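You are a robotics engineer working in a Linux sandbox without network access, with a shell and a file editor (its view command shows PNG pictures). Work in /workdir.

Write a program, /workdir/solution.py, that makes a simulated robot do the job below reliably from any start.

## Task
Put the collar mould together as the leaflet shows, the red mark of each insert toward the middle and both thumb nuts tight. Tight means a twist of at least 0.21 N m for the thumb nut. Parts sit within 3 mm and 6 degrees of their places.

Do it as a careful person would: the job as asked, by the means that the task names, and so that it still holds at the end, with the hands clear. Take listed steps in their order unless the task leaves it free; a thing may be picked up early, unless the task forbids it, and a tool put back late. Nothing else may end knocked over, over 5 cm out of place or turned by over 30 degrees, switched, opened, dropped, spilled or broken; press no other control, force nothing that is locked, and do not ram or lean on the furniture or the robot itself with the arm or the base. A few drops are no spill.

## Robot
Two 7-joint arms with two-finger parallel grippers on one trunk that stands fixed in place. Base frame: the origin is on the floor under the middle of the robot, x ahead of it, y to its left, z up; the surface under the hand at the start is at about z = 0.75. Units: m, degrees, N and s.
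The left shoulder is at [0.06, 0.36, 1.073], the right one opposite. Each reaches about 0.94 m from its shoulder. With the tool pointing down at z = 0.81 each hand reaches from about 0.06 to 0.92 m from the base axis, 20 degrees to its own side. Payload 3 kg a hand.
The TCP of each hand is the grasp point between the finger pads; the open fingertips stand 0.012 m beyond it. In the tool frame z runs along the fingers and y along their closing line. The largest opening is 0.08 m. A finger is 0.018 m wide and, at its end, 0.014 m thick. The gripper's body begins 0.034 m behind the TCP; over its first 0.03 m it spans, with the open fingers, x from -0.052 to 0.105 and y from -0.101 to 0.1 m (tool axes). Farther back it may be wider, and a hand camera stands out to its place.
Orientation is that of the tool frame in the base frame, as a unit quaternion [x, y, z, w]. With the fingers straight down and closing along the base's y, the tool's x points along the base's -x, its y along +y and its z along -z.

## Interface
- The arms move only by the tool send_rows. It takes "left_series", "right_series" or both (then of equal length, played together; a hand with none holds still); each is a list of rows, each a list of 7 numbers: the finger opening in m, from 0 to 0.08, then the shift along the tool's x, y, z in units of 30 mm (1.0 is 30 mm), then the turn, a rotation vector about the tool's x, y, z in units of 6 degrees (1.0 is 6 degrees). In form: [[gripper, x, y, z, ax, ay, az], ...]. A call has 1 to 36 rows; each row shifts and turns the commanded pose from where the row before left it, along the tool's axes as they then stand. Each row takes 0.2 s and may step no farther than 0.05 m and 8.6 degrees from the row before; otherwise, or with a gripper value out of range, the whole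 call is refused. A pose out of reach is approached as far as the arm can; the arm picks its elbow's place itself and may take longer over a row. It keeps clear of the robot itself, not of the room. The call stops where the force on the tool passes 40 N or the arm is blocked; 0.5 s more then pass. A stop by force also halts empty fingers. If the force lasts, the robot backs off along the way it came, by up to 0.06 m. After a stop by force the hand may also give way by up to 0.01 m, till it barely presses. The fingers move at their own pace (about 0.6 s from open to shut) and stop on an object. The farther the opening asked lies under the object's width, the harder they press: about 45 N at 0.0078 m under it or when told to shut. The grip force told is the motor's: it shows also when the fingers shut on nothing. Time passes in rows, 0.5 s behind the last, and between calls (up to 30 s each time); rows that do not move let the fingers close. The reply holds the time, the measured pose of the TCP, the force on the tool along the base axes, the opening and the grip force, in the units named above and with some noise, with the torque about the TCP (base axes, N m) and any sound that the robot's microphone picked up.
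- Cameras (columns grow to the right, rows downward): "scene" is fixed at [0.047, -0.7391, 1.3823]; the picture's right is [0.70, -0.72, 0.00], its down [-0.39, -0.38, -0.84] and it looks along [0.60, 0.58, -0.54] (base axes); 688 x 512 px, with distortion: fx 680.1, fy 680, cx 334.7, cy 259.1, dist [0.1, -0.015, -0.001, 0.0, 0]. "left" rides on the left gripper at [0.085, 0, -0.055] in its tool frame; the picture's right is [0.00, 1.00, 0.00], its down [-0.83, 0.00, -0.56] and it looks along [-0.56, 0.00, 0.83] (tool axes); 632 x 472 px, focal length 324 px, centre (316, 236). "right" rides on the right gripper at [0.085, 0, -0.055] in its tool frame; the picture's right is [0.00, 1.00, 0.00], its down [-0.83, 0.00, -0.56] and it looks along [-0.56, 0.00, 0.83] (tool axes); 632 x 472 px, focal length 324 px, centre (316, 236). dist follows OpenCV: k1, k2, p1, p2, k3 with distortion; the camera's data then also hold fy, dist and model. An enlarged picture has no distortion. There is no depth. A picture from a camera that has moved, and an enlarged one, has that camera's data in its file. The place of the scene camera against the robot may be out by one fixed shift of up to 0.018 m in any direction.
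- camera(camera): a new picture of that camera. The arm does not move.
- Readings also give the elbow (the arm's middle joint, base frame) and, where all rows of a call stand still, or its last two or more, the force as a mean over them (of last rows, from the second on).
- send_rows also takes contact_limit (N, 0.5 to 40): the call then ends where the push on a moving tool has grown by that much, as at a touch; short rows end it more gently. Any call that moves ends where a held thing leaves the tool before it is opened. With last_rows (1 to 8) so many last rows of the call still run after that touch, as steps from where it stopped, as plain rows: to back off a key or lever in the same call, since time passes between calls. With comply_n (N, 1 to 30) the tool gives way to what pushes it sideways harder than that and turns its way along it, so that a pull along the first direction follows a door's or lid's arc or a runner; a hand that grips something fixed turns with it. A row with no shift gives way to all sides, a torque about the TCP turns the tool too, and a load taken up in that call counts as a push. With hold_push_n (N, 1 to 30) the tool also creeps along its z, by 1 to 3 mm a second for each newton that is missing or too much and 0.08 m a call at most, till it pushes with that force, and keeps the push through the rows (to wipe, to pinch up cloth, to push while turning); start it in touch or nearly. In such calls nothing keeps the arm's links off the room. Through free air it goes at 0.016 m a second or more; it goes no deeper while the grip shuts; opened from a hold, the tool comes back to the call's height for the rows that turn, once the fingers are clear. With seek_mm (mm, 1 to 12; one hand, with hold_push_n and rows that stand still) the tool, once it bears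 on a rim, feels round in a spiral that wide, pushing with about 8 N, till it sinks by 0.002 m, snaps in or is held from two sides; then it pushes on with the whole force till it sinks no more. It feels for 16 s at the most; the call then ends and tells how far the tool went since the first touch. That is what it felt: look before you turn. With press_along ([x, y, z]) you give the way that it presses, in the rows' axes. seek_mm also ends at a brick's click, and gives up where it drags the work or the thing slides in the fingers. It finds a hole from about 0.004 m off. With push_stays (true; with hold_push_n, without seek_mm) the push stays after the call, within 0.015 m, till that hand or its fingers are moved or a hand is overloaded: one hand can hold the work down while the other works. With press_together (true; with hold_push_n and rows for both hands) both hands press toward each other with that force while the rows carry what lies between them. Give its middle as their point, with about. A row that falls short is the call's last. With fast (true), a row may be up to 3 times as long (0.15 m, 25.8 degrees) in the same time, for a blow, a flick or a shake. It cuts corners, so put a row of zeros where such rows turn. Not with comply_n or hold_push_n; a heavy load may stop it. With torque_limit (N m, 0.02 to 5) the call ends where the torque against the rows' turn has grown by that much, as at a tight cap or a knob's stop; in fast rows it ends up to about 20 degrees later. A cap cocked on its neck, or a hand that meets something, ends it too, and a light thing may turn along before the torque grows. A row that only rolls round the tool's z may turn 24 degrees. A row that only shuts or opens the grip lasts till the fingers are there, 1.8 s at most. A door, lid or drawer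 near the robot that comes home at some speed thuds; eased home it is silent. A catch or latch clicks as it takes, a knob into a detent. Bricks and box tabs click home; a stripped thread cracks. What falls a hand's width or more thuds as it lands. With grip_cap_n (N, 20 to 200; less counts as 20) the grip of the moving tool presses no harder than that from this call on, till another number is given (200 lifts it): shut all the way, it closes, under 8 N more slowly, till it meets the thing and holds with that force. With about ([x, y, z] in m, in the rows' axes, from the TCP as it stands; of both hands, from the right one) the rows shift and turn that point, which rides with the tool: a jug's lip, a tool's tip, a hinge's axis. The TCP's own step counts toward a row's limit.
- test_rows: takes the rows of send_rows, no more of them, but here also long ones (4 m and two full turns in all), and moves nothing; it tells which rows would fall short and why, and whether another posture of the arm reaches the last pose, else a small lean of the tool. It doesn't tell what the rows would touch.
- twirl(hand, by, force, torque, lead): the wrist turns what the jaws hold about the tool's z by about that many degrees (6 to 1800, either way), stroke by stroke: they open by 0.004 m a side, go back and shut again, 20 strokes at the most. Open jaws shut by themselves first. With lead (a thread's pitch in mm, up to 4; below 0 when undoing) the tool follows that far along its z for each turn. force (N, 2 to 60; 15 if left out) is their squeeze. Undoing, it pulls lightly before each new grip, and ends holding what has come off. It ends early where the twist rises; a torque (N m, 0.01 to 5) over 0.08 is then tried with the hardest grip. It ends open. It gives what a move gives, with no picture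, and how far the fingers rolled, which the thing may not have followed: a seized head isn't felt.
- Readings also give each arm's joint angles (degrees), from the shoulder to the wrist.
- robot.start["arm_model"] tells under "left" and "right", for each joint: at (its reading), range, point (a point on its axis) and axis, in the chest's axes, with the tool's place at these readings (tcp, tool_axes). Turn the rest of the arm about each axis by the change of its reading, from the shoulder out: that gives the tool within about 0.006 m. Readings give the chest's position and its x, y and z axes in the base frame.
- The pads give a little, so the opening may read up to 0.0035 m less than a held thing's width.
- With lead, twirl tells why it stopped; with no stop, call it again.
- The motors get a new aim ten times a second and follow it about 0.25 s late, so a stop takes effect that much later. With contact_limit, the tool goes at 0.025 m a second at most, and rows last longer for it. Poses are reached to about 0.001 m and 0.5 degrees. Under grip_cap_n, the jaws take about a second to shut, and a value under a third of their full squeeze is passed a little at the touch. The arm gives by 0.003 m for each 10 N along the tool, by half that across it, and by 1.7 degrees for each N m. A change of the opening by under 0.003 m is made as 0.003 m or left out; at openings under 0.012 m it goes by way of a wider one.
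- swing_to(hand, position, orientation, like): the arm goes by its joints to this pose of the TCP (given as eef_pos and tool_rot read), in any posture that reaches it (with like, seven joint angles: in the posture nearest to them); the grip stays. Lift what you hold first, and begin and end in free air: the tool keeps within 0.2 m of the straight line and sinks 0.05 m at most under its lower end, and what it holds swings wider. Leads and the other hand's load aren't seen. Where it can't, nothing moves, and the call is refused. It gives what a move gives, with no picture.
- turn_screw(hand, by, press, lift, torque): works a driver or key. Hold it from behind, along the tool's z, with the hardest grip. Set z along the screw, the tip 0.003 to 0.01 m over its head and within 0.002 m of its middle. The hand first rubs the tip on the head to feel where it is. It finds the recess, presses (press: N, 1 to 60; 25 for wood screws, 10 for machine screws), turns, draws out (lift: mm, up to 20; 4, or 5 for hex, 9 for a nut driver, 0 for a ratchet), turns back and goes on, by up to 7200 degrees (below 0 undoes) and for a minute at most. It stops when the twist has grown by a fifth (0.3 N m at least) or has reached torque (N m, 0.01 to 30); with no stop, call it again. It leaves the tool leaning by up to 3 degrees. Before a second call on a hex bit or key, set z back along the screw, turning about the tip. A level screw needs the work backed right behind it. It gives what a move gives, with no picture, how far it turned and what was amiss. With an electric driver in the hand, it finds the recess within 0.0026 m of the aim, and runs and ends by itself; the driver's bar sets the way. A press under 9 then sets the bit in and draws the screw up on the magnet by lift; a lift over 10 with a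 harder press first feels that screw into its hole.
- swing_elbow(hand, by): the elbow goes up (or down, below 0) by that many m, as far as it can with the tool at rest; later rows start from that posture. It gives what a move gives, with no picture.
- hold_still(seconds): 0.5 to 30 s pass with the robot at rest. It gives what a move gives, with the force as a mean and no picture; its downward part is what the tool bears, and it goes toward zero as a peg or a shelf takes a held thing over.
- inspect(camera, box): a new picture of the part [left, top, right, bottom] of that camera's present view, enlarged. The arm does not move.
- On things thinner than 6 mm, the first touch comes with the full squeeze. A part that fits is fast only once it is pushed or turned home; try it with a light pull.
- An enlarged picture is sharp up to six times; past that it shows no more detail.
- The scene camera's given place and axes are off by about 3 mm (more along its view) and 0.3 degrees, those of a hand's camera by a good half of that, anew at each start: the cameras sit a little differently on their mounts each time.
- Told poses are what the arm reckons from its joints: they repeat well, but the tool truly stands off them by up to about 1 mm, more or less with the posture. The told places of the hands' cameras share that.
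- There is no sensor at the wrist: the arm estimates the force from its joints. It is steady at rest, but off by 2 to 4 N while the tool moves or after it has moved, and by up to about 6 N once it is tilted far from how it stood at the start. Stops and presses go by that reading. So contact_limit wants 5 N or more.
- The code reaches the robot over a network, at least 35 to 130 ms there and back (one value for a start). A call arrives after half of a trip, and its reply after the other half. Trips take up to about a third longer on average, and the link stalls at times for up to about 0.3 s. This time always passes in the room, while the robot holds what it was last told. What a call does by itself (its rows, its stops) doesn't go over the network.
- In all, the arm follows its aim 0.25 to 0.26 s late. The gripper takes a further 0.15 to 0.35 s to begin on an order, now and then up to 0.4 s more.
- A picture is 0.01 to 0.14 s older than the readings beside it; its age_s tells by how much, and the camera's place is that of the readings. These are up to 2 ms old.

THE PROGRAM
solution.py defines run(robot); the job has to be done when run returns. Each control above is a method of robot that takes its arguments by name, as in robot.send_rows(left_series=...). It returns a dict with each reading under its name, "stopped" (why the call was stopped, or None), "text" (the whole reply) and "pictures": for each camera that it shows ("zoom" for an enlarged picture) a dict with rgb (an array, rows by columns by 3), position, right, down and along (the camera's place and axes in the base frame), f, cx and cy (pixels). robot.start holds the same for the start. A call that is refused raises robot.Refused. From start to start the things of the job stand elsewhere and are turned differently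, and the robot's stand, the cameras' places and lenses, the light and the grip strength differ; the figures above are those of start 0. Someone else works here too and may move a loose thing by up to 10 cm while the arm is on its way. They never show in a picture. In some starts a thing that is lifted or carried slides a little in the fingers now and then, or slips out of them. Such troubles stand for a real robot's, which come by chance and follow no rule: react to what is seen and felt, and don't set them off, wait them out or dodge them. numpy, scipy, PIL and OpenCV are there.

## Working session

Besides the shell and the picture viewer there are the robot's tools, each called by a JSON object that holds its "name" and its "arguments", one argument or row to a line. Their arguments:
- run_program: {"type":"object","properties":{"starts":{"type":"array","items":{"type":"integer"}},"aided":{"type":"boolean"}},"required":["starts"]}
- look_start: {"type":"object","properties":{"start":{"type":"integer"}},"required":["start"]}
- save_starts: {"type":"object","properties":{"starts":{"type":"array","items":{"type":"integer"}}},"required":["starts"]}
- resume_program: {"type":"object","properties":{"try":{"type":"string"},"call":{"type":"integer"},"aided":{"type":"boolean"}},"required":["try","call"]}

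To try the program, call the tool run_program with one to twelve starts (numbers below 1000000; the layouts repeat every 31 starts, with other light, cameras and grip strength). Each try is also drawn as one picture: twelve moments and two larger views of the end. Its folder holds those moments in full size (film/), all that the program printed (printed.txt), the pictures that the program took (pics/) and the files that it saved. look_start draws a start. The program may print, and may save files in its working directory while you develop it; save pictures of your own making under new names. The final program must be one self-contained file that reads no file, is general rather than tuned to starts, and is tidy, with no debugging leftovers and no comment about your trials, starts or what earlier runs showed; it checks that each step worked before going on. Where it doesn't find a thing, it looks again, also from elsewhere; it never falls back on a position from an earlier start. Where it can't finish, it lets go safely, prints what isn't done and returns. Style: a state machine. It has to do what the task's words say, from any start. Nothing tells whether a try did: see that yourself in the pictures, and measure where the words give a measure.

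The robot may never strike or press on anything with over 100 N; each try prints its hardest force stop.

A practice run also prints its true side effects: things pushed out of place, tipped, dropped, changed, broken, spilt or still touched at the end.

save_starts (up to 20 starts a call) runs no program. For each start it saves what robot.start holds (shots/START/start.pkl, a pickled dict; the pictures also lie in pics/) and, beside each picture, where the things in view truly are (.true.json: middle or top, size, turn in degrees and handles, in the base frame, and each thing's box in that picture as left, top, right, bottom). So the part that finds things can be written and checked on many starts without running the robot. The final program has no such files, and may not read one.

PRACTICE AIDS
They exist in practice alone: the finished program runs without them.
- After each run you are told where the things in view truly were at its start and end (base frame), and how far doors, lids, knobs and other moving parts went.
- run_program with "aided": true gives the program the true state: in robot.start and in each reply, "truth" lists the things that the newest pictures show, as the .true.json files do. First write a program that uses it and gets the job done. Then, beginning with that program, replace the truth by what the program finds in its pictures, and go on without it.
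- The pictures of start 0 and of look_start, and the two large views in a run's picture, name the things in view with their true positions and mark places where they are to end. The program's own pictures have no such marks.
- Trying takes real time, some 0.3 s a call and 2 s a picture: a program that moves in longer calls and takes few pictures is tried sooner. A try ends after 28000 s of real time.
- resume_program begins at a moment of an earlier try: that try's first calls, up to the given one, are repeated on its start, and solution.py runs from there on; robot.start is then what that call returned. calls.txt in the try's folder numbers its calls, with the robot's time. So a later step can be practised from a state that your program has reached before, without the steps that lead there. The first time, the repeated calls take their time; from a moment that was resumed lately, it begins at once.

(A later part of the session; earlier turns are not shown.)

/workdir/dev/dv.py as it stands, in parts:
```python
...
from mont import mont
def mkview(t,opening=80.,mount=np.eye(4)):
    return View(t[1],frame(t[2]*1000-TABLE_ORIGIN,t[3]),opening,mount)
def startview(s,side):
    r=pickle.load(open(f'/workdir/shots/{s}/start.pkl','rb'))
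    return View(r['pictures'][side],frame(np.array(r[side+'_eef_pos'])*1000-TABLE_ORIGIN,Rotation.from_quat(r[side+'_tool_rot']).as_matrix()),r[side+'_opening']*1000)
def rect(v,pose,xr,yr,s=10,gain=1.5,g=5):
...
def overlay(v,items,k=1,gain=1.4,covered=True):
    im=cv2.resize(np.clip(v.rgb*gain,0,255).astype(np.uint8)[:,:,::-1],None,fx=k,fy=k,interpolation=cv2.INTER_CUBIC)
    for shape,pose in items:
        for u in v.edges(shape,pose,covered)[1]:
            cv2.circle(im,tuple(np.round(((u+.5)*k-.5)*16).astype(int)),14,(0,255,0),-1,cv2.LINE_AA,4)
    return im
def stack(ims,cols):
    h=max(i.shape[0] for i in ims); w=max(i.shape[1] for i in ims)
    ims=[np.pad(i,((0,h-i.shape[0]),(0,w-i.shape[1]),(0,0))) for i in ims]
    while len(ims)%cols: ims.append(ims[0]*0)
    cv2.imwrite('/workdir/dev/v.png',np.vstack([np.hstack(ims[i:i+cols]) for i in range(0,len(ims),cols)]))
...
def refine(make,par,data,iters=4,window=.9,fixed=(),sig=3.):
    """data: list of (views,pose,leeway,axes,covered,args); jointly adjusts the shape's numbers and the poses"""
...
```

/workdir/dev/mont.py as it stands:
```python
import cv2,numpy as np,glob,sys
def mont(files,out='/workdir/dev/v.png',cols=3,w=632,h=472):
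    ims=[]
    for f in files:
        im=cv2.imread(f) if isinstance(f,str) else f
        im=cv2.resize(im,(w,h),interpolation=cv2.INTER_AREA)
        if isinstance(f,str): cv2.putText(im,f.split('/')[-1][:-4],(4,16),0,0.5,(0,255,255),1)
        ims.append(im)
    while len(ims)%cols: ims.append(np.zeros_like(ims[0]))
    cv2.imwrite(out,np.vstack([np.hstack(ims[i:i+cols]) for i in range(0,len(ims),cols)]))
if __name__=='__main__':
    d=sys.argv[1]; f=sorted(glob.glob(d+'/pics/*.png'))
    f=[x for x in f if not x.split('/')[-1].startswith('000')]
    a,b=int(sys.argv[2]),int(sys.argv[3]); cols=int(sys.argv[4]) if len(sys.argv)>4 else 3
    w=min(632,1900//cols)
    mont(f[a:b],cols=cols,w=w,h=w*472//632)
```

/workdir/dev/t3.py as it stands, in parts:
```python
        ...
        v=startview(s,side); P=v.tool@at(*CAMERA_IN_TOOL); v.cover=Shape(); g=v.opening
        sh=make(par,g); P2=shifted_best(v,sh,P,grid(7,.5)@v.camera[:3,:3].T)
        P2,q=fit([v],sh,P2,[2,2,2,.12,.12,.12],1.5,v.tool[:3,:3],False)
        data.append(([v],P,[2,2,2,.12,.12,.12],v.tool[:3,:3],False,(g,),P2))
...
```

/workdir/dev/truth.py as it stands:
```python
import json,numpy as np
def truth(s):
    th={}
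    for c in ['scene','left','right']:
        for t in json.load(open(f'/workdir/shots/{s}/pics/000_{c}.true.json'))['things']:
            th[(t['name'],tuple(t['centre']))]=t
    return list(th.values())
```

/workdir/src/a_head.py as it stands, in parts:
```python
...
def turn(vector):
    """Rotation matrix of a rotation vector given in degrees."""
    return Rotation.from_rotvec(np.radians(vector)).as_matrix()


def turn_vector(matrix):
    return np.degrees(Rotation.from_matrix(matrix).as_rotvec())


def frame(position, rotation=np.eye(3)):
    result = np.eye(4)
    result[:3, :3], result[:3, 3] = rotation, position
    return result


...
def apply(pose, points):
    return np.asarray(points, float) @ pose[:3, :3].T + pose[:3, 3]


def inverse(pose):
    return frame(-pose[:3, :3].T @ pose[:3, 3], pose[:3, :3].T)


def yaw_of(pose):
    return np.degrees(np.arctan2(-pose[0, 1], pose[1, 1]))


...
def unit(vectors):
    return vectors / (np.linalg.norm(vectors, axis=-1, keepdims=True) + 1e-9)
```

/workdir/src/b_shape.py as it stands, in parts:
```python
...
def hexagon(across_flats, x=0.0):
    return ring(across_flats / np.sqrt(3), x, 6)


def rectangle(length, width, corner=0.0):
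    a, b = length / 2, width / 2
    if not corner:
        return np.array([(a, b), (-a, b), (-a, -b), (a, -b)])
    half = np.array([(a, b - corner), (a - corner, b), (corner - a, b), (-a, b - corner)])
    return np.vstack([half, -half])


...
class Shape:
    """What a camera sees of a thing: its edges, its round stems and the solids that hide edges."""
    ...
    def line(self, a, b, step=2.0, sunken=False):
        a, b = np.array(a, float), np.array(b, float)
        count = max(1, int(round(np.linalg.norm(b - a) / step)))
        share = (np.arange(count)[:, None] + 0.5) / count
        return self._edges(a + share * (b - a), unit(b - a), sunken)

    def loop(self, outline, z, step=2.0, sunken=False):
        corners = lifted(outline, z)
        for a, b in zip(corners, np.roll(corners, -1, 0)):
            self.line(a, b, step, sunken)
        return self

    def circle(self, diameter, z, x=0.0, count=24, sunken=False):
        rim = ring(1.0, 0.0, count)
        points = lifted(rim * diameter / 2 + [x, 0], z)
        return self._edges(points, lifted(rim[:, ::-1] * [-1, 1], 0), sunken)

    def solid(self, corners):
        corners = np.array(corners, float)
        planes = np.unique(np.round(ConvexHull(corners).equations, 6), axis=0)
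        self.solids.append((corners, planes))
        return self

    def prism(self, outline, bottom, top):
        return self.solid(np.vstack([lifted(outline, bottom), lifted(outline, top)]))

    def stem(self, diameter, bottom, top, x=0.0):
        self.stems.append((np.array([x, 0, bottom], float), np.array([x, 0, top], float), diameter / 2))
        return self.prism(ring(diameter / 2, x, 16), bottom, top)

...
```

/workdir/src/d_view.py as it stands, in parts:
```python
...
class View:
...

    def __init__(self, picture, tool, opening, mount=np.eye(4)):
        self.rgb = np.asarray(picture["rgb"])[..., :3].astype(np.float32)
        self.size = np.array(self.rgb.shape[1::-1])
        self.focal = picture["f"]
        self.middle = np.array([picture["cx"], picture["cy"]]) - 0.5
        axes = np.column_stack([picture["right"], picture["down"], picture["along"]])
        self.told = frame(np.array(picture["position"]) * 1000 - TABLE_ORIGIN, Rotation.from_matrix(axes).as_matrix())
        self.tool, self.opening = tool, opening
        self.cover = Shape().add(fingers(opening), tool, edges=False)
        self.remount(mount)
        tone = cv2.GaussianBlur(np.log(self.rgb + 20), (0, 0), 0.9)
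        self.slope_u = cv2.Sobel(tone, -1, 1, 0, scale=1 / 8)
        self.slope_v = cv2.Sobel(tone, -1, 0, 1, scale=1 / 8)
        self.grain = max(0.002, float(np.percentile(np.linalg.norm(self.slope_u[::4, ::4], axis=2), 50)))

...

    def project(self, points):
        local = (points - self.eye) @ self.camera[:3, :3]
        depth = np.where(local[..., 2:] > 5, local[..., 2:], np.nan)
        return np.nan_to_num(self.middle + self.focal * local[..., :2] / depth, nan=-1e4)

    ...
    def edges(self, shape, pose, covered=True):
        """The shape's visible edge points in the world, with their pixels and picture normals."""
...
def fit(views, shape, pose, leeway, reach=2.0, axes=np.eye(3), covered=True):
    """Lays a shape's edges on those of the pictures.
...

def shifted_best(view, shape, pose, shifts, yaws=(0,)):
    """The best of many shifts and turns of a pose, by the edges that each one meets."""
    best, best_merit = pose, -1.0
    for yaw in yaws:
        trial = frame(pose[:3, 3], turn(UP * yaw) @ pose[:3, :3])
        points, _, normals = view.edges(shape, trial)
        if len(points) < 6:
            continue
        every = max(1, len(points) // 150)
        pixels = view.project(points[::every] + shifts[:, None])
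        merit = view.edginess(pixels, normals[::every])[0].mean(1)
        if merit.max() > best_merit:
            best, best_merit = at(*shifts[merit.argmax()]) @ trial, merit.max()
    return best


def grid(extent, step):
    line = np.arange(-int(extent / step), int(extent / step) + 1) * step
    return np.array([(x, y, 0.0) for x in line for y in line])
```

View /workdir/dev/v.png

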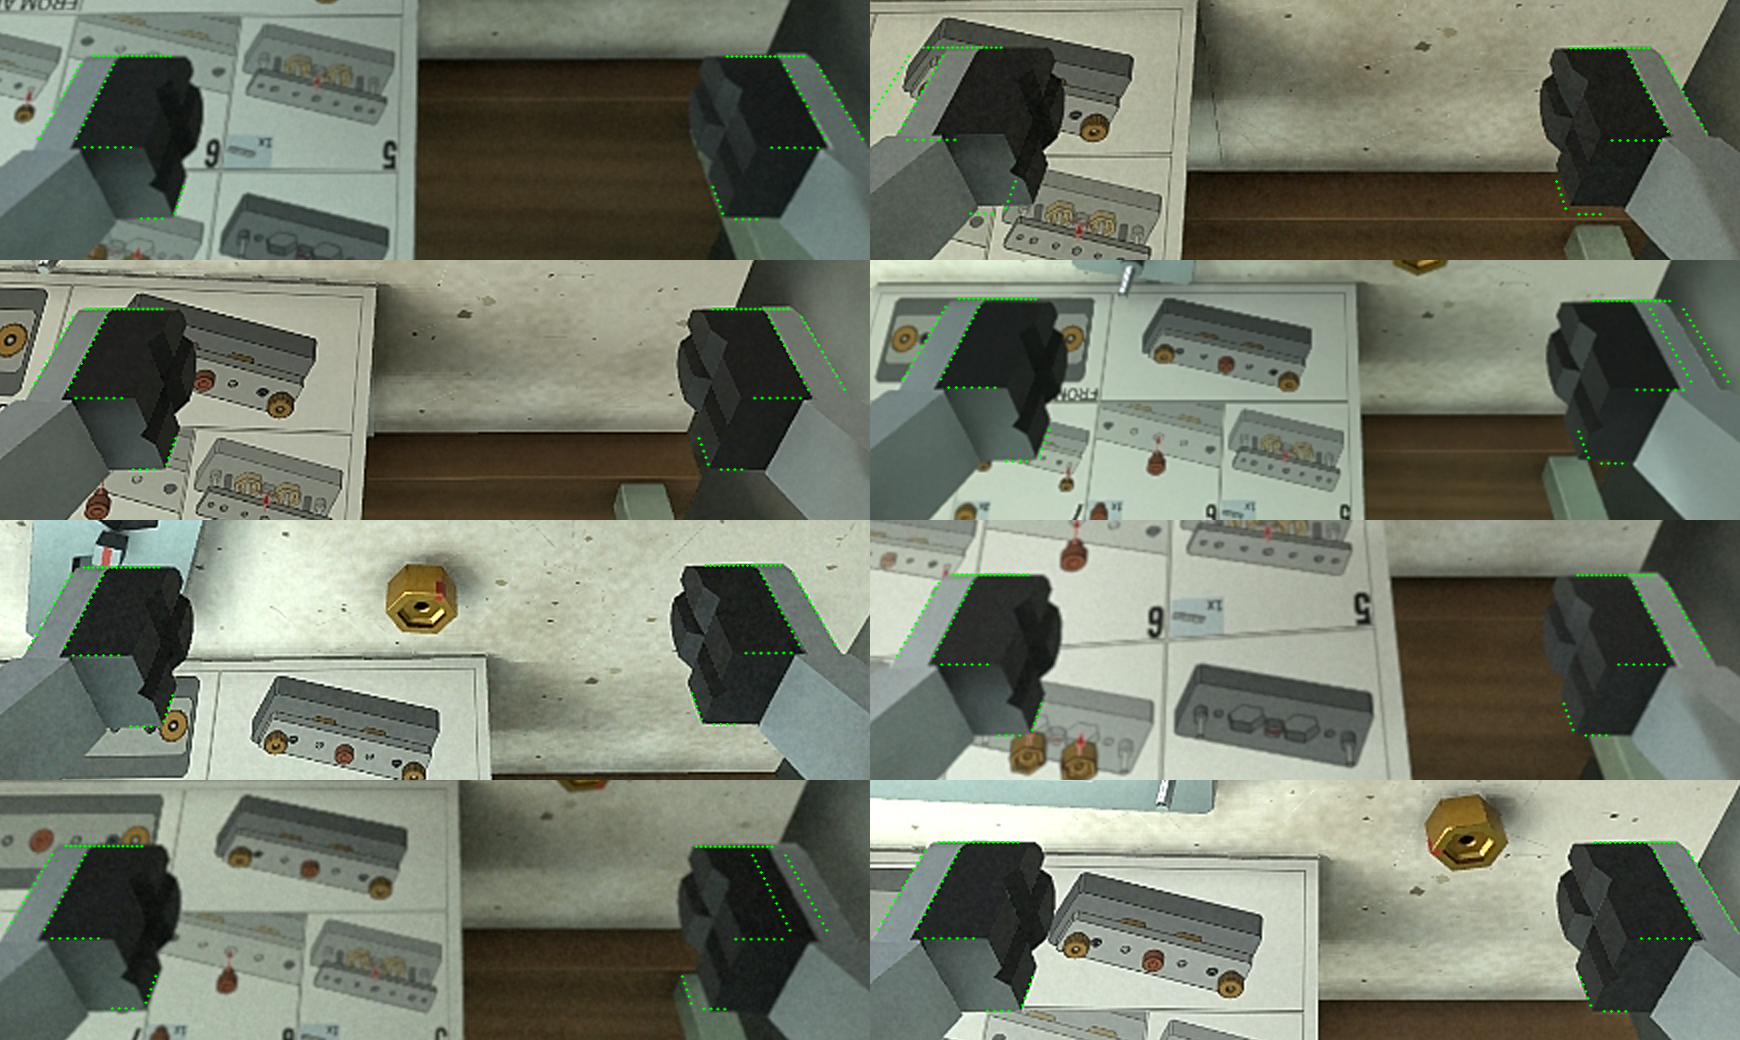

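```bash
cd /workdir/dev; sed -i 's|P2=shifted_best(v,sh,P,grid(7,.5)@v.camera\[:3,:3\].T)|P2=shifted_best(v,sh,P,np.vstack([grid(7,.5)@v.camera[:3,:3].T+d*unit(v.tool[:3,3]-v.eye) for d in np.arange(-11,11.1,1)]))|; s/\[2,2,2,.12,.12,.12\]/[3,3,3,.15,.15,.15]/g' t3.py; time python3 t3.py
```

```text
{'w': 8.75, 'pad': 9.25, 'out': 14.06, 'tip': 8.58, 'back': -6.35, 'back2': -6.41, 'in': -0.01} found 0.93 min 0.75
{'w': 8.75, 'pad': 9.24, 'out': 14.11, 'tip': 8.54, 'back': -6.32, 'back2': -6.39, 'in': -0.01} found 0.93 min 0.78
{'w': 8.75, 'pad': 9.24, 'out': 14.12, 'tip': 8.52, 'back': -6.31, 'back2': -6.38, 'in': -0.02} found 0.93 min 0.75
mean [ 0.2  -0.02  1.11  0.02 -0.01 -0.01] sd [1.72 1.2  2.04 0.07 0.01 0.06] max [4.86 3.32 5.28 0.24 0.03 0.17]
camera axes mean [-0.02 -0.79  0.81] sd [1.2  1.12 2.42]
real	0m20.339s
user	0m18.206s
sys	0m3.270s
```

```bash
cd /workdir/src; cat > c_models.py <<'E'

CAMERA_IN_TOOL = np.array([85.0, 0.0, -55.0])


def fingers(opening):
    """Both fingers in the tool's frame, with the edges of their pads."""
    shape = Shape()
    for side in (-1, 1):
        def point(x, y, z):
            return x, side * (opening / 2 + y), z
        shape.line(point(9, 1, 9.5), point(9, 13, 9.5), 0.7)
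        shape.line(point(9, 9.25, 8.5), point(9, 9.25, -4.5), 1).line(point(9, 14.1, 8.5), point(9, 14.1, -4.5), 1)
        shape.line(point(9, 1, -5.3), point(9, 8, -5.3), 1).line(point(-9, 1, -5.3), point(-9, 5, -5.3), 1)
        shape.line(point(-9, 0, 0), point(-9, 0, -5), 1)
        shape.solid([point(x, y, z) for x in (-9, 9) for y in (0, 14.1) for z in (-5.3, 9.5)])
        shape.solid([point(x, y, -5.3) for x in (-9, 9) for y in (7, 16)]
                    + [point(x, y, -40) for x in (-13, 13) for y in (18, 36)])
    return shape
E
cat >> d_view.py <<'E'

def find_mount(views):
    """How the camera truly sits on the hand, from where the open fingers show in its pictures."""
    shape = Shape().add(fingers(views[0].opening), at(*-CAMERA_IN_TOOL))
    shape.solids = []
    mounts = []
    for view in views:
        told = view.tool @ at(*CAMERA_IN_TOOL)
        sight = unit(view.tool[:3, 3] - view.eye)
        shifts = np.vstack([grid(6, 0.6) @ view.camera[:3, :3].T + depth * sight for depth in range(-10, 11)])
        pose = shifted_best(view, shape, told, shifts, covered=False)
        pose, found = fit([view], shape, pose, (3, 3, 3, 0.15, 0.15, 0.15), 1.5, view.tool[:3, :3], covered=False)
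        mount = inverse(view.told) @ told @ inverse(pose) @ view.told
        if found > 0.7:
            mounts.append(np.r_[mount[:3, 3], turn_vector(mount[:3, :3])])
    if not mounts:
        return None
    middle = np.median(mounts, 0)
    return frame(middle[:3], turn(middle[3:]))

E
python3 - <<'E'
import re
p='/workdir/src/d_view.py'; s=open(p).read()
s=s.replace("def shifted_best(view, shape, pose, shifts, yaws=(0,)):","def shifted_best(view, shape, pose, shifts, yaws=(0,), covered=True):").replace("points, _, normals = view.edges(shape, trial)","points, _, normals = view.edges(shape, trial, covered)")
open(p,'w').write(s)
E
cd ../dev; cat >> dv.py <<'E'
np.set_printoptions(precision=2,suppress=True,linewidth=200)
def side_of(t): return t[1].get('camera') or None
def tpose(t):
    return at(t['centre'][0]*1000,t['centre'][1]*1000,round(t['foot_top_z'][0]*1000-750),t['yaw'])
E
cat > t4.py <<'E'
from dv import *
from truth import truth
S=pickle.load(open('../runs/005_start26/sh.pkl','rb'))
print(S[0][1].keys())
for i,t in enumerate(S): print(i,t[0],t[2],round(yaw_of(frame(t[2],t[3]))),round(t[1]['f']),t[1]['rgb'].shape[:2])
for s in (26,0):
  for side in('left','right'): print(s,side,find_mount([startview(s,side)])[:3,3])
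for s in range(31,43):
    S=pickle.load(open(f'../runs/009_start{s}/sh.pkl','rb'))
    print(s,[find_mount([mkview(t)])[:3,3] for t in S])
E
python3 t4.py
```

```text
dict_keys(['position', 'right', 'down', 'along', 'f', 'cx', 'cy', 'age_s', 'rgb'])
0 base [ 0.55 -0.03  0.91] 0 324 (472, 632)
1 base [ 0.55 -0.03  0.91] 0 1401 (472, 632)
2 base [ 0.55 -0.03  0.91] 0 1483 (472, 632)
3 base [ 0.55 -0.03  0.91] 0 1483 (472, 632)
4 base [ 0.55 -0.03  0.91] 0 1401 (472, 632)
5 base [ 0.49 -0.03  0.89] 0 324 (472, 632)
6 base [ 0.49 -0.03  0.89] 0 1312 (472, 632)
7 base [ 0.49 -0.03  0.89] 0 1355 (472, 632)
8 base [ 0.49 -0.03  0.89] 0 1337 (472, 632)
9 base [ 0.49 -0.03  0.89] 0 1242 (472, 632)
10 base [ 0.39 -0.03  0.89] 0 324 (472, 632)
11 base [ 0.39 -0.03  0.89] 0 1756 (472, 632)
12 base [ 0.39 -0.03  0.89] 0 1777 (472, 632)
13 base [ 0.39 -0.03  0.89] 0 1734 (472, 632)
14 base [ 0.39 -0.03  0.89] 0 1677 (472, 632)
15 insert [0.53 0.33 0.84] 0 1340 (472, 632)
16 insert [0.47 0.33 0.86] 0 1415 (472, 632)
17 insert [0.37 0.33 0.86] 1 1877 (472, 632)
18 plate [0.39 0.27 0.86] 0 324 (472, 632)
19 plate [0.39 0.27 0.86] 0 1346 (472, 632)
20 plate [0.39 0.27 0.86] 0 1346 (472, 632)
21 plate [0.39 0.27 0.86] 0 1346 (472, 632)
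22 core pin [ 0.53 -0.28  0.85] 0 1663 (472, 632)
23 core pin [ 0.47 -0.28  0.87] 0 1777 (472, 632)
24 core pin [ 0.35 -0.28  0.87] 0 1948 (472, 632)
25 guide pin [ 0.35 -0.28  0.91] 0 1287 (472, 632)
26 guide pin [ 0.35 -0.28  0.91] 0 1295 (472, 632)
27 guide pin [ 0.34 -0.28  0.9 ] 0 1346 (472, 632)
28 sprue bush [ 0.35 -0.27  0.9 ] 0 1930 (472, 632)
29 sprue bush [ 0.41 -0.16  0.86] 0 1777 (472, 632)
30 sprue bush [ 0.28 -0.16  0.86] -1 1934 (472, 632)
31 thumb nut [ 0.43 -0.25  0.87] 0 1930 (472, 632)
32 thumb nut [ 0.44 -0.27  0.87] 0 1948 (472, 632)
33 thumb nut [ 0.43 -0.31  0.86] 0 1930 (472, 632)
26 left [1.   1.96 1.62]
26 right [ 1.43 -0.05 -4.2 ]
0 left [-3.27 -1.37 -0.62]
0 right [ 0.1  -0.86  0.49]Traceback (most recent call last):
  File "/workdir/dev/t4.py", line 10, in <module>
    print(s,[find_mount([mkview(t)])[:3,3] for t in S])
             ~~~~~~~~~~~~~~~~~~~~~~~^^^^^^
TypeError: 'NoneType' object is not subscriptable
```

```bash
cd /workdir/dev; sed -i 's/if found > 0.7:/if found > 0.55:/' ../src/d_view.py; cat > t4.py <<'E'
from dv import *
np.set_printoptions(precision=4)
for s in (0,3,26):
    v=startview(s,'left'); print((inverse(v.tool)@v.told)[:3].ravel())
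r=pickle.load(open(f'/workdir/shots/3/start.pkl','rb')); print({k:x for k,x in r['pictures']['left'].items() if k!='rgb'}); print(repr(r['pictures']['left']['right'].tolist()),r['pictures']['left']['position'].tolist(), r['left_tool_rot'])
np.set_printoptions(precision=2)
for s in range(31,43):
    S=pickle.load(open(f'../runs/009_start{s}/sh.pkl','rb'))
    print(s,*[find_mount([mkview(S[i])])[:3,3] for i in (0,2,1,3)])
E
python3 t4.py
```

```text
[  0.0024  -0.8269  -0.5624  84.4015   1.       0.0027   0.0004   0.7412   0.0012  -0.5624   0.8269 -54.9985]
[  0.0013  -0.8275  -0.5614  84.1      1.       0.0013   0.0003   0.6      0.0005  -0.5614   0.8275 -55.    ]
[ -0.0004  -0.8277  -0.5611  85.5      1.      -0.0008   0.0005  -0.7     -0.0009  -0.5611   0.8277 -55.    ]
{'position': array([0.4297, 0.0964, 1.0977]), 'right': array([-0.0013,  1.    , -0.0005]), 'down': array([0.8275, 0.0013, 0.5614]), 'along': array([ 0.5614,  0.0003, -0.8275]), 'f': 323.7, 'cx': 316.0, 'cy': 236.0, 'age_s': 0.021}
[-0.0013, 1.0, -0.0005] [0.4297, 0.0964, 1.0977] [0.0, 1.0, 0.0, 0.0]
31 [-2.13 -1.6  -0.08] [-1.37 -1.7   0.29] [ 0.1  -0.56  0.22] [ 1.32 -0.36  0.18]
32 [-0.71  0.58  2.92] [0.91 0.88 2.85] [ 1.45 -2.78 -1.67] [ 3.82 -2.03 -2.39]
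33 [ 2.03  0.16 -0.04] [ 3.66  0.18 -0.67] [-0.63  0.55 -0.05] [ 0.02  0.85 -0.72]
34 [-0.38  0.09 -0.24] [-0.68 -0.22 -0.3 ] [-3.41 -0.62 -3.85] [-2.85 -0.97 -2.93]
35 [0.52 0.79 1.16] [1.26 0.67 1.13] [0.1  1.11 1.26] [0.53 1.26 1.11]
36 [-0.7   2.25  0.17] [-0.54  2.31 -0.08] [-1.01 -0.89 -2.12] [-0.81 -1.08 -2.24]
37 [-1.73  2.28 -1.29] [-1.9   2.28 -0.99] [0.24 1.37 0.02] [-0.66  0.19  1.36]
38 [ 1.68 -0.95 -1.17] [ 1.76 -0.73 -1.49] [ 0.07 -0.45 -2.85] [-0.41 -0.37 -3.21]
39 [ 1.47  0.89 -0.11] [ 1.78  0.98 -0.25] [-2.45 -0.13 -1.86] [-2.08  0.11 -1.33]
40 [ 2.31 -0.41  1.99] [ 1.65 -0.34  2.18] [ 1.63 -2.31  0.29] [ 1.56 -2.21  0.33]
41 [-2.22  0.74 -2.79] [-0.41  1.24 -2.79] [-1.43  1.97 -1.11] [ 1.62  1.81 -1.34]
42 [ 1.45 -0.06 -1.98] [ 0.86  0.37 -1.74] [1.2  0.72 0.04] [1.13 1.19 0.1 ]
```

```bash
cd /workdir/dev; cat > t4.py <<'E'
from dv import *
S=pickle.load(open('../runs/008_start0/sh.pkl','rb'))
for i in list(range(0,18))+[21,27,33,39,45,51,60,67]:
    t=S[i]; v=mkview(t); M=inverse(v.tool)@v.told; print(i,t[0],v.tool[:3,3],round(yaw_of(v.tool)),M[:3,3]-CAMERA_IN_TOOL, 'world',v.tool[:3,:3]@(M[:3,3]-CAMERA_IN_TOOL))
for s in (32,41):
    S=pickle.load(open(f'../runs/009_start{s}/sh.pkl','rb'))
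    for i in (0,2,1,3):
        v=mkview(S[i]); M=inverse(v.tool)@v.told; print(s,v.tool[:3,3],M[:3,3]-CAMERA_IN_TOOL,find_mount([v])[:3,3])
E
python3 t4.py
```

```text
0 insert before [708.5 147.5  63.4] 171 [ 0.42 -0.26 -0.03] world [0.46 0.19 0.03]
1 insert around [708.4 146.4  28.6] 171 [ 0.2  -1.03  0.37] world [ 0.36  0.99 -0.37]
2 insert held [708.1 146.8 109.5] 171 [ 0.32 -0.75 -0.33] world [0.43 0.69 0.33]
3 insert hover [655.2 -16.6  62.6] 9 [-0.26  0.92  0.06] world [ 0.11  0.95 -0.06]
4 insert hover [655.2 -16.6  62.6] 9 [0.14 0.98 0.26] world [-0.29  0.95 -0.26]
5 insert down [653.7 -15.8  44.4] 9 [-0.66  0.62  0.21] world [ 0.55  0.72 -0.2 ]
6 insert before [631.2 191.4  63.3] -83 [0.95 0.61 0.16] world [ 0.49  1.02 -0.16]
7 insert around [631.3 192.   28.1] -83 [ 0.64  0.68 -0.14] world [0.59 0.72 0.14]
8 insert held [630.7 192.4 109.5] -83 [0.62 0.76 0.27] world [ 0.67  0.72 -0.27]
9 insert hover [581.8 -28.   62.2] -171 [ 0.44 -0.9  -0.09] world [0.3  0.96 0.09]
10 insert hover [581.8 -28.   62.2] -171 [ 0.43 -0.8  -0.09] world [0.3  0.86 0.09]
11 insert down [581.5 -26.3  44.2] -172 [ 0.65 -0.59 -0.13] world [0.56 0.68 0.13]
12 core before [ 574.1 -210.3   80.6] -67 [-0.16 -0.45  0.44] world [-0.35 -0.33 -0.44]
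13 core around [ 574.1 -210.8   45.5] -67 [-0.1  -0.23  0.34] world [-0.18 -0.18 -0.34]
14 core held [ 573.8 -210.3  110. ] -67 [-0.14 -0.24  0.28] world [-0.17 -0.22 -0.28]
15 core hover [655.2 -14.7  88.2] 9 [ 0.56 -0.34  0.74] world [-0.5  -0.42 -0.75]
16 core hover [655.2 -14.7  88.2] 9 [ 0.58 -0.44  0.84] world [-0.5  -0.52 -0.85]
17 core down [654.7 -15.5  57.5] 9 [ 0.52 -0.05  0.62] world [-0.51 -0.13 -0.62]
21 core hover [582.6 -26.3  86.9] 9 [ 0.31 -0.2   0.64] world [-0.27 -0.25 -0.64]
27 guide hover [691.8  -9.4  71.2] 9 [ 0.35 -0.12  0.53] world [-0.32 -0.17 -0.53]
33 guide hover [544.3 -31.6  70.7] 9 [ 0.29 -0.2   0.8 ] world [-0.25 -0.24 -0.8 ]
39 plate hover [618.6 -20.7  90.8] 9 [-0.54  0.88 -0.16] world [0.38 0.96 0.16]
45 bush hover [618.4 -21.5  82.4] 9 [ 0.83 -0.15  0.08] world [-0.8  -0.28 -0.09]
51 nut hover [716.1  -4.6  94.9] 9 [ 0.26 -0.12  0.17] world [-0.23 -0.16 -0.17]
60 nut hover [518.9 -36.4  94. ] 9 [ 0.45 -0.08  0.43] world [-0.43 -0.15 -0.43]
67 end [567.9 -21.2 180.3] 0 [ 0.39 -0.25  0.43] world [-0.39 -0.25 -0.43]
32 [719.9 240.4 320.2] [ 0.22  1.12 -0.05] [-0.71  0.58  2.92]
32 [699.4  40.7 319.5] [ 0.28 -0.18  0.01] [0.91 0.88 2.85]
32 [ 720.1 -160.1  319.6] [ 0.2  -0.15  0.61] [ 1.45 -2.78 -1.67]
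32 [ 700.1 -379.9  320.2] [ 0.35 -1.76  1.47] [ 3.82 -2.03 -2.39]
41 [719.9 240.1 320.3] [-0.48 -0.22  0.16] [-2.22  0.74 -2.79]
41 [700.   40.9 320.7] [-0.04 -1.66  0.42] [-0.41  1.24 -2.79]
41 [ 719.9 -161.2  320.3] [0.16 1.31 1.16] [-1.43  1.97 -1.11]
41 [ 699.5 -379.4  320.4] [-0.09 -1.07  1.17] [ 1.62  1.81 -1.34]
```

```bash
cd /workdir/dev; python3 - <<'E'
p='/workdir/src/d_view.py'; s=open(p).read()
a=s.index("    def __init__(self, picture"); b=s.index("    def project(self")
s=s[:a]+'''    def __init__(self, picture, tool, opening, mount=None):
        self.rgb = np.asarray(picture["rgb"])[..., :3].astype(np.float32)
        self.size = np.array(self.rgb.shape[1::-1])
        self.focal = picture["f"]
        self.middle = np.array([picture["cx"], picture["cy"]]) - 0.5
        self.tool, self.opening = tool, opening
        self.cover = Shape().add(fingers(opening), tool, edges=False)
        axes = Rotation.from_matrix(np.column_stack([picture["right"], picture["down"], picture["along"]]))
        told = frame(np.array(picture["position"]) * 1000 - TABLE_ORIGIN, axes.as_matrix())
        self.remount(inverse(tool) @ told if mount is None else mount)
        tone = cv2.GaussianBlur(np.log(self.rgb + 20), (0, 0), 0.9)
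        self.slope_u = cv2.Sobel(tone, -1, 1, 0, scale=1 / 8)
        self.slope_v = cv2.Sobel(tone, -1, 0, 1, scale=1 / 8)
        self.grain = max(0.002, float(np.median(np.linalg.norm(self.slope_u[::4, ::4], axis=2))))

    def remount(self, mount):
        self.mount = mount
        self.camera = self.tool @ mount
        self.eye = self.camera[:3, 3]

'''+s[b:]
a=s.index("def find_mount")
s=s[:a]+'''def find_mount(views):
    """The camera's true pose in the tool's frame, from where the open fingers show in its pictures."""
    mounts = []
    for view in views:
        shape = Shape().add(fingers(view.opening), at(*-view.mount[:3, 3]))
        shape.solids = []
        told = view.tool @ at(*view.mount[:3, 3])
        sight = unit(view.tool[:3, 3] - view.eye)
        shifts = np.vstack([grid(7, 0.6) @ view.camera[:3, :3].T + depth * sight for depth in range(-10, 11)])
        pose = shifted_best(view, shape, told, shifts, covered=False)
        pose, found = fit([view], shape, pose, (3, 3, 3, 0.15, 0.15, 0.15), 1.5, view.tool[:3, :3], covered=False)
        if found > 0.55:
            mounts.append(at(*view.mount[:3, 3]) @ inverse(pose) @ view.camera)
    if not mounts:
        return None
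    rotation = Rotation.from_matrix([mount[:3, :3] for mount in mounts]).mean().as_matrix()
    return frame(np.median([mount[:3, 3] for mount in mounts], 0), rotation)

'''
open(p,'w').write(s)
p='dv.py'; s=open(p).read(); s=s.replace("opening=80.,mount=np.eye(4)","opening=80.,mount=None"); open(p,'w').write(s)
E
cat > t4.py <<'E'
from dv import *
N=np.array([[0,-.8275,-.5614],[1,0,0],[0,-.5614,.8275]])
def show(m): return np.r_[m[:3,3]-CAMERA_IN_TOOL,turn_vector(m[:3,:3]@N.T)]
for s in range(31,43):
    S=pickle.load(open(f'../runs/009_start{s}/sh.pkl','rb'))
    print(s,*[show(find_mount([mkview(S[i])])) for i in (0,2,1,3)])
E
python3 t4.py
```

```text
31 [ 0.8  -1.41  1.14 -0.07 -0.1  -0.06] [ 0.73 -1.    1.09  0.04 -0.07  0.11] [ 0.53  0.19  0.91 -0.1  -0.05 -0.11] [ 0.55  0.77  0.99  0.1  -0.08  0.08]
32 [-1.91  0.4   2.04 -0.   -0.17 -0.04] [-2.05  0.72  1.88  0.1  -0.04  0.08] [ 3.44  1.3   0.79 -0.03 -0.07 -0.08] [ 3.36  2.07  0.65  0.14 -0.01  0.23]
33 [ 0.17  1.91 -0.56 -0.02 -0.15 -0.07] [ 0.06  2.37 -0.59  0.1  -0.09  0.11] [-0.49 -0.19 -0.54 -0.15 -0.04 -0.11] [-0.45  0.39 -0.41  0.09 -0.12  0.06]
34 [ 0.09 -0.58 -0.42 -0.06  0.01 -0.06] [ 0.22 -0.56 -0.26  0.04 -0.09 -0.08] [ 2.51 -2.8  -1.62 -0.16 -0.04 -0.12] [ 2.55 -2.55 -1.58 -0.03 -0.06 -0.07]
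35 [-1.31  1.24  0.39  0.04 -0.1   0.04] [-1.39  1.54  0.4   0.2  -0.07  0.09] [-1.51 -0.16  0.91  0.03 -0.08 -0.  ] [-1.58  0.29  0.9   0.22 -0.04  0.14]
36 [-0.75 -0.25 -1.03 -0.07 -0.23 -0.05] [-0.7  -0.04 -0.98 -0.04 -0.23  0.04] [ 1.81 -1.19 -0.74 -0.03 -0.22 -0.04] [ 1.83 -1.19 -0.76 -0.01 -0.21 -0.05]
37 [-0.8  -0.5  -2.13 -0.12 -0.07  0.01] [-0.72 -0.2  -1.98 -0.02 -0.09  0.1 ] [-1.32 -0.29  0.82 -0.09 -0.18  0.02] [-1.29 -0.1   0.89  0.05 -0.19  0.04]
38 [ 0.82  1.43 -0.44  0.04 -0.18  0.04] [ 0.76  1.4  -0.69  0.07 -0.09  0.  ] [ 2.37  0.05 -1.92  0.02 -0.12  0.01] [ 2.36  0.21 -1.98  0.04 -0.13  0.08]
39 [-0.    1.41 -0.53  0.   -0.11 -0.01] [-0.01  1.54 -0.59  0.01 -0.07  0.07] [ 0.18 -1.64 -0.97 -0.04  0.05 -0.04] [ 0.31 -1.58 -0.78  0.08 -0.09 -0.07]
40 [-1.56  1.59  1.8   0.04 -0.04  0.01] [-1.47  1.47  1.81 -0.04 -0.11 -0.02] [ 2.03  2.07  2.08  0.04 -0.18 -0.02] [ 2.02  2.    2.06  0.03 -0.16 -0.05]
41 [ 0.48 -2.44 -2.57 -0.   -0.09  0.01] [ 0.5  -2.06 -2.59  0.09 -0.07  0.16] [-0.84 -0.12 -0.86 -0.1  -0.09 -0.03] [-0.84  0.56 -0.95  0.11 -0.09  0.21]
42 [ 1.16  0.43 -1.58  0.02  0.03  0.06] [ 1.28  0.28 -1.37  0.02 -0.04 -0.02] [-1.18  1.52 -0.1   0.   -0.12  0.04] [-1.26  1.55 -0.12  0.04 -0.05  0.03]
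```

```bash
cd /workdir/dev; cat >> dv.py <<'E'
_M={}
def mount_of(s,side):
    if (s,side) not in _M: _M[s,side]=find_mount([startview(s,side)])
    return _M[s,side]
def best_side(t,s):
    """which hand took this stored picture"""
    v=mkview(t); return v
E
cat > t5.py <<'E'
from dv import *
from truth import truth
S=pickle.load(open('../runs/005_start26/sh.pkl','rb'))
T={t['name']:t for t in truth(26)}
print(open('../runs/005_start26/printed.txt').read()[:600])
B=tpose(T['mould base']); print(B)
ims=[]
for i in (0,5,10):
    v=mkview(S[i],80,mount_of(26,'right')); ims.append(rect(v,B@at(z=30),(-128,128),(-55,55),5,1.6,5))
stack(ims,1)
E
python3 t5.py
```

```text
left move err mm [ 0.4  0.7 -0.3] deg [-0.17  0.02 -0.19] F [-1.8, 1.7, -0.2] t 2.4
left move err mm [ 0.3 -0.5  0.1] deg [ 0.   -0.23  0.34] F [-0.8, 0.0, -0.5] t 4.8
left move err mm [-0.1  0.1  0.4] deg [0.19 0.09 0.17] F [-1.6, 0.6, 1.8] t 7.1
left move err mm [-0.5  0.4  0.2] deg [-0.11  0.46 -0.46] F [-2.3, -0.7, -0.4] t 9.5
left move err mm [0.3 0.2 0.7] deg [ 0.03 -0.06  0.11] F [0.9, 0.6, 0.1] t 13.2
left move err mm [-0.3  0.2  0.3] deg [ 0.   -0.34 -0.23] F [-1.4, 0.1, 1.4] t 15.2
left move err mm [ 0.3 -0.6  0.2] deg [ 0.07 -0.27  0.61] F [-1.4, -0.6, 0.8] t 18.9
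left move err mm [
[[ -0.09   1.     0.   522.  ]
 [ -1.    -0.09   0.   -32.  ]
 [  0.     0.     1.     0.  ]
 [  0.     0.     0.     1.  ]]
```

View /workdir/dev/v.png

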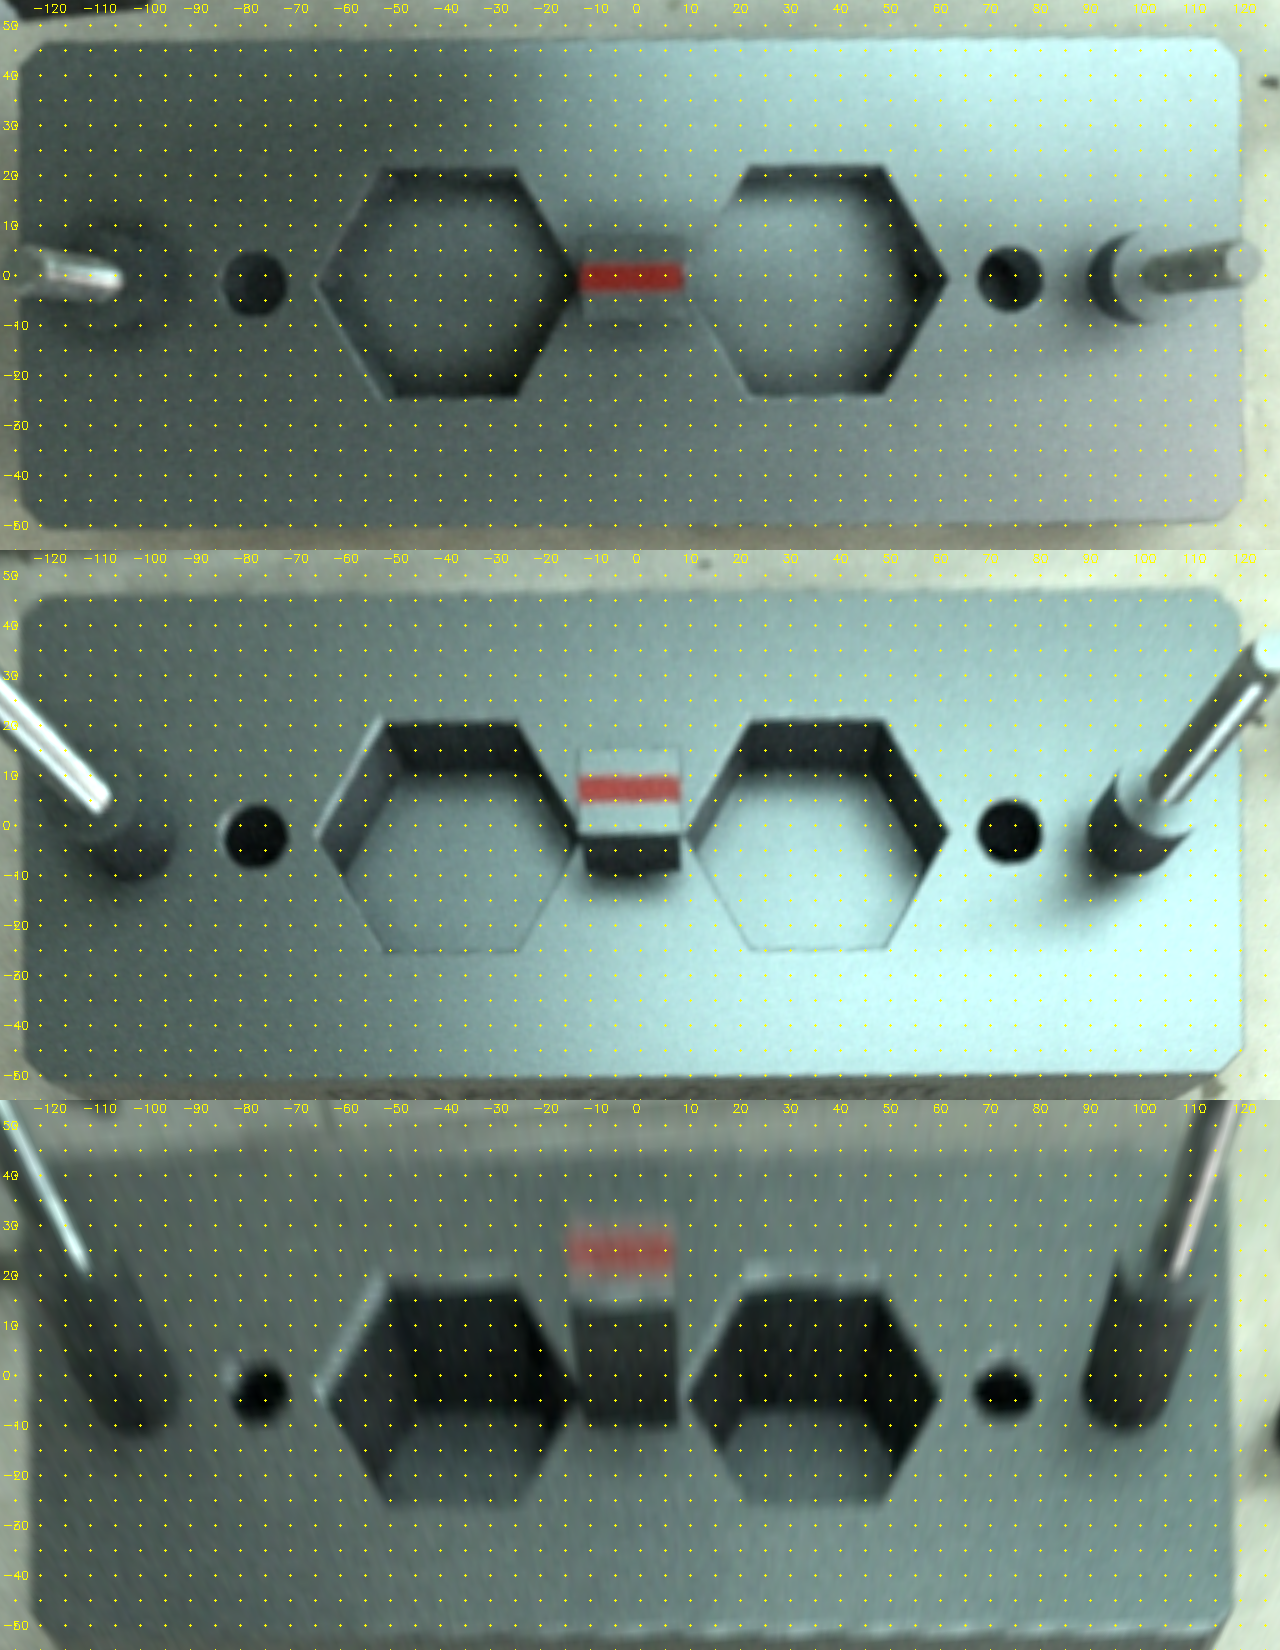

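```bash
cd /workdir/dev; cat > t6.py <<'E'
from dv import *
from truth import truth
S5=pickle.load(open('../runs/005_start26/sh.pkl','rb'))
S8=pickle.load(open('../runs/008_start0/sh.pkl','rb'))
def V5(i): return mkview(S5[i],80,mount_of(26,'left' if i<=21 else 'right'))
OP={'insert':(60,43.7),'core':(22,7.8),'guide':(26,10.7),'plate':(75,55.9),'bush':(40,22.6),'nut':(46,30),'twirled':(47,47),'end':(47,47)}
def V8(i):
    tag=S8[i][0].split(); o=OP[tag[0]][0 if tag[-1] in('before','around') else 1]
    return mkview(S8[i],o,mount_of(0,'left' if tag[0] in('insert','plate') else 'right'))
def near(s,name,v):
    c=[t for t in truth(s) if t['name']==name]; 
    return tpose(min(c,key=lambda t:np.linalg.norm(v.project(apply(tpose(t),[0,0,10]))-v.size/2)))
def surveys():
    for s in range(31,43):
        S=pickle.load(open(f'../runs/009_start{s}/sh.pkl','rb'))
        ml=find_mount([mkview(S[0]),mkview(S[2])]); mr=find_mount([mkview(S[1]),mkview(S[3])])
        T={}
        for t in S:
            for x in t[4] or []: T[x['name'],tuple(x['centre'])]=x
        yield s,[mkview(t,80,m) for t,m in zip(S,(ml,mr,ml,mr))],list(T.values())
if __name__=='__main__':
    SV=list(surveys()); pickle.dump([(s,[v.mount for v in vs],T) for s,vs,T in SV],open('sv.pkl','wb'))
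    def base(p):
        s=Shape().loop(rectangle(p['L'],p['W'],p['c']),p['z'],step=3.07).prism(rectangle(240,96,6),0,p['z'])
        for k in(-1,1):
            s.loop(hexagon(p['af'],k*p['px']),p['z'],step=2.03).circle(p['gd'],p['z'],k*p['gx'])
            s.stem(p['sd'],p['z'],p['sz'],k*p['sx']).circle(p['sd'],p['sz'],k*p['sx']).stem(p['td'],42.2,69.4,k*p['sx'])
        s.loop(rectangle(p['rl'],p['rw']),p['rz'],step=2).prism(rectangle(p['rl'],p['rw']),p['z'],p['rz'])
        for k in(-1,1): s.line((-9,k*p['st']/2,p['rz']),(9,k*p['st']/2,p['rz']),1.5)
        return s
    par=dict(L=240,W=96,c=6,z=30,af=46,px=36.8,gd=13,gx=74,sd=18,sz=42,sx=98.5,td=8,rl=20,rw=16,rz=42,st=5)
    data=[]
    B=tpose([t for t in truth(26) if t['name']=='mould base'][0])
    lee=[2,2,.5,.1,.1,1]
    for g in (range(0,5),range(5,10),range(10,15)):
        vs=[V5(i) for i in g]; P,q=fit(vs,base(par),B,lee,4); print(P[:3,3]-B[:3,3],yaw_of(P)-yaw_of(B),q); data.append((vs,P,lee,np.eye(3),True,()))
    for s,vs,T in SV:
        B=tpose([t for t in T if t['name']=='mould base'][0]); P,q=fit(vs,base(par),B,lee,4); print(s,P[:3,3]-B[:3,3],yaw_of(P)-yaw_of(B),q)
    par,poses=refine(base,par,data,5)
    stack([overlay(V5(i),[(base(par),poses[i//5])]) for i in (1,2,3,6,7,8)],3)
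E
python3 t6.py
```

```text
[ 0.13  0.88 -0.81] 0.4085689108525514 0.8250610252237591
[ 1.41  0.88 -1.38] 0.5996137878672556 0.7929447852760736
[1.4  1.34 0.04] 0.7266279496964074 0.6482661004953999
31 [ 0.06 -0.65 -0.23] -0.05768586479231885 0.564200477326969
32 [-0.7   0.04  0.41] 0.18962536965376486 0.5816993464052288
33 [-0.45 -1.53  0.13] -0.5078330436650731 0.6064627813040969
34 [0.2  1.33 0.61] 0.4650347902888825 0.643486777668952
35 [-1.09 -0.85 -0.1 ] -0.15991902730994667 0.565461029037188
36 [ 0.53  1.06 -0.02] -0.014813191009537263 0.6759212518929834
37 [-0.86  0.26 -0.59] -0.36975958771496664 0.6600961538461538
38 [-0.16  0.73 -0.3 ] 0.10039959578843138 0.5864135864135864
39 [-0.63 -0.1  -0.48] 0.10653670772705937 0.49363369245837413
40 [-1.07  0.59 -0.32] 0.14995023968516819 0.5712719298245614
41 [ 1.37  0.88 -0.41] -0.39898748751440394 0.6085043988269795
42 [-0.89  0.77 -0.95] 0.4941198791026977 0.6527237354085603
{'L': 240.06, 'W': 96.06, 'c': 5.5, 'z': 30.0, 'af': 45.74, 'px': 36.5, 'gd': 12.95, 'gx': 74.09, 'sd': 17.99, 'sz': 42.12, 'sx': 98.38, 'td': 7.91, 'rl': 19.67, 'rw': 15.95, 'rz': 42.17, 'st': 4.87} found 0.76 min 0.65
{'L': 240.11, 'W': 96.12, 'c': 5.3, 'z': 29.97, 'af': 45.68, 'px': 36.42, 'gd': 12.94, 'gx': 74.14, 'sd': 17.99, 'sz': 42.1, 'sx': 98.36, 'td': 7.89, 'rl': 19.42, 'rw': 15.94, 'rz': 42.21, 'st': 4.84} found 0.78 min 0.67
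{'L': 240.17, 'W': 96.17, 'c': 5.12, 'z': 29.94, 'af': 45.66, 'px': 36.38, 'gd': 12.94, 'gx': 74.17, 'sd': 18.0, 'sz': 42.08, 'sx': 98.38, 'td': 7.89, 'rl': 19.23, 'rw': 15.93, 'rz': 42.21, 'st': 4.83} found 0.78 min 0.68
{'L': 240.23, 'W': 96.21, 'c': 5.03, 'z': 29.9, 'af': 45.63, 'px': 36.34, 'gd': 12.95, 'gx': 74.2, 'sd': 18.0, 'sz': 42.06, 'sx': 98.4, 'td': 7.9, 'rl': 19.12, 'rw': 15.94, 'rz': 42.18, 'st': 4.83} found 0.79 min 0.69
{'L': 240.24, 'W': 96.22, 'c': 4.96, 'z': 29.89, 'af': 45.59, 'px': 36.32, 'gd': 12.95, 'gx': 74.21, 'sd': 18.0, 'sz': 42.05, 'sx': 98.41, 'td': 7.9, 'rl': 19.07, 'rw': 15.94, 'rz': 42.18, 'st': 4.83} found 0.79 min 0.70
```

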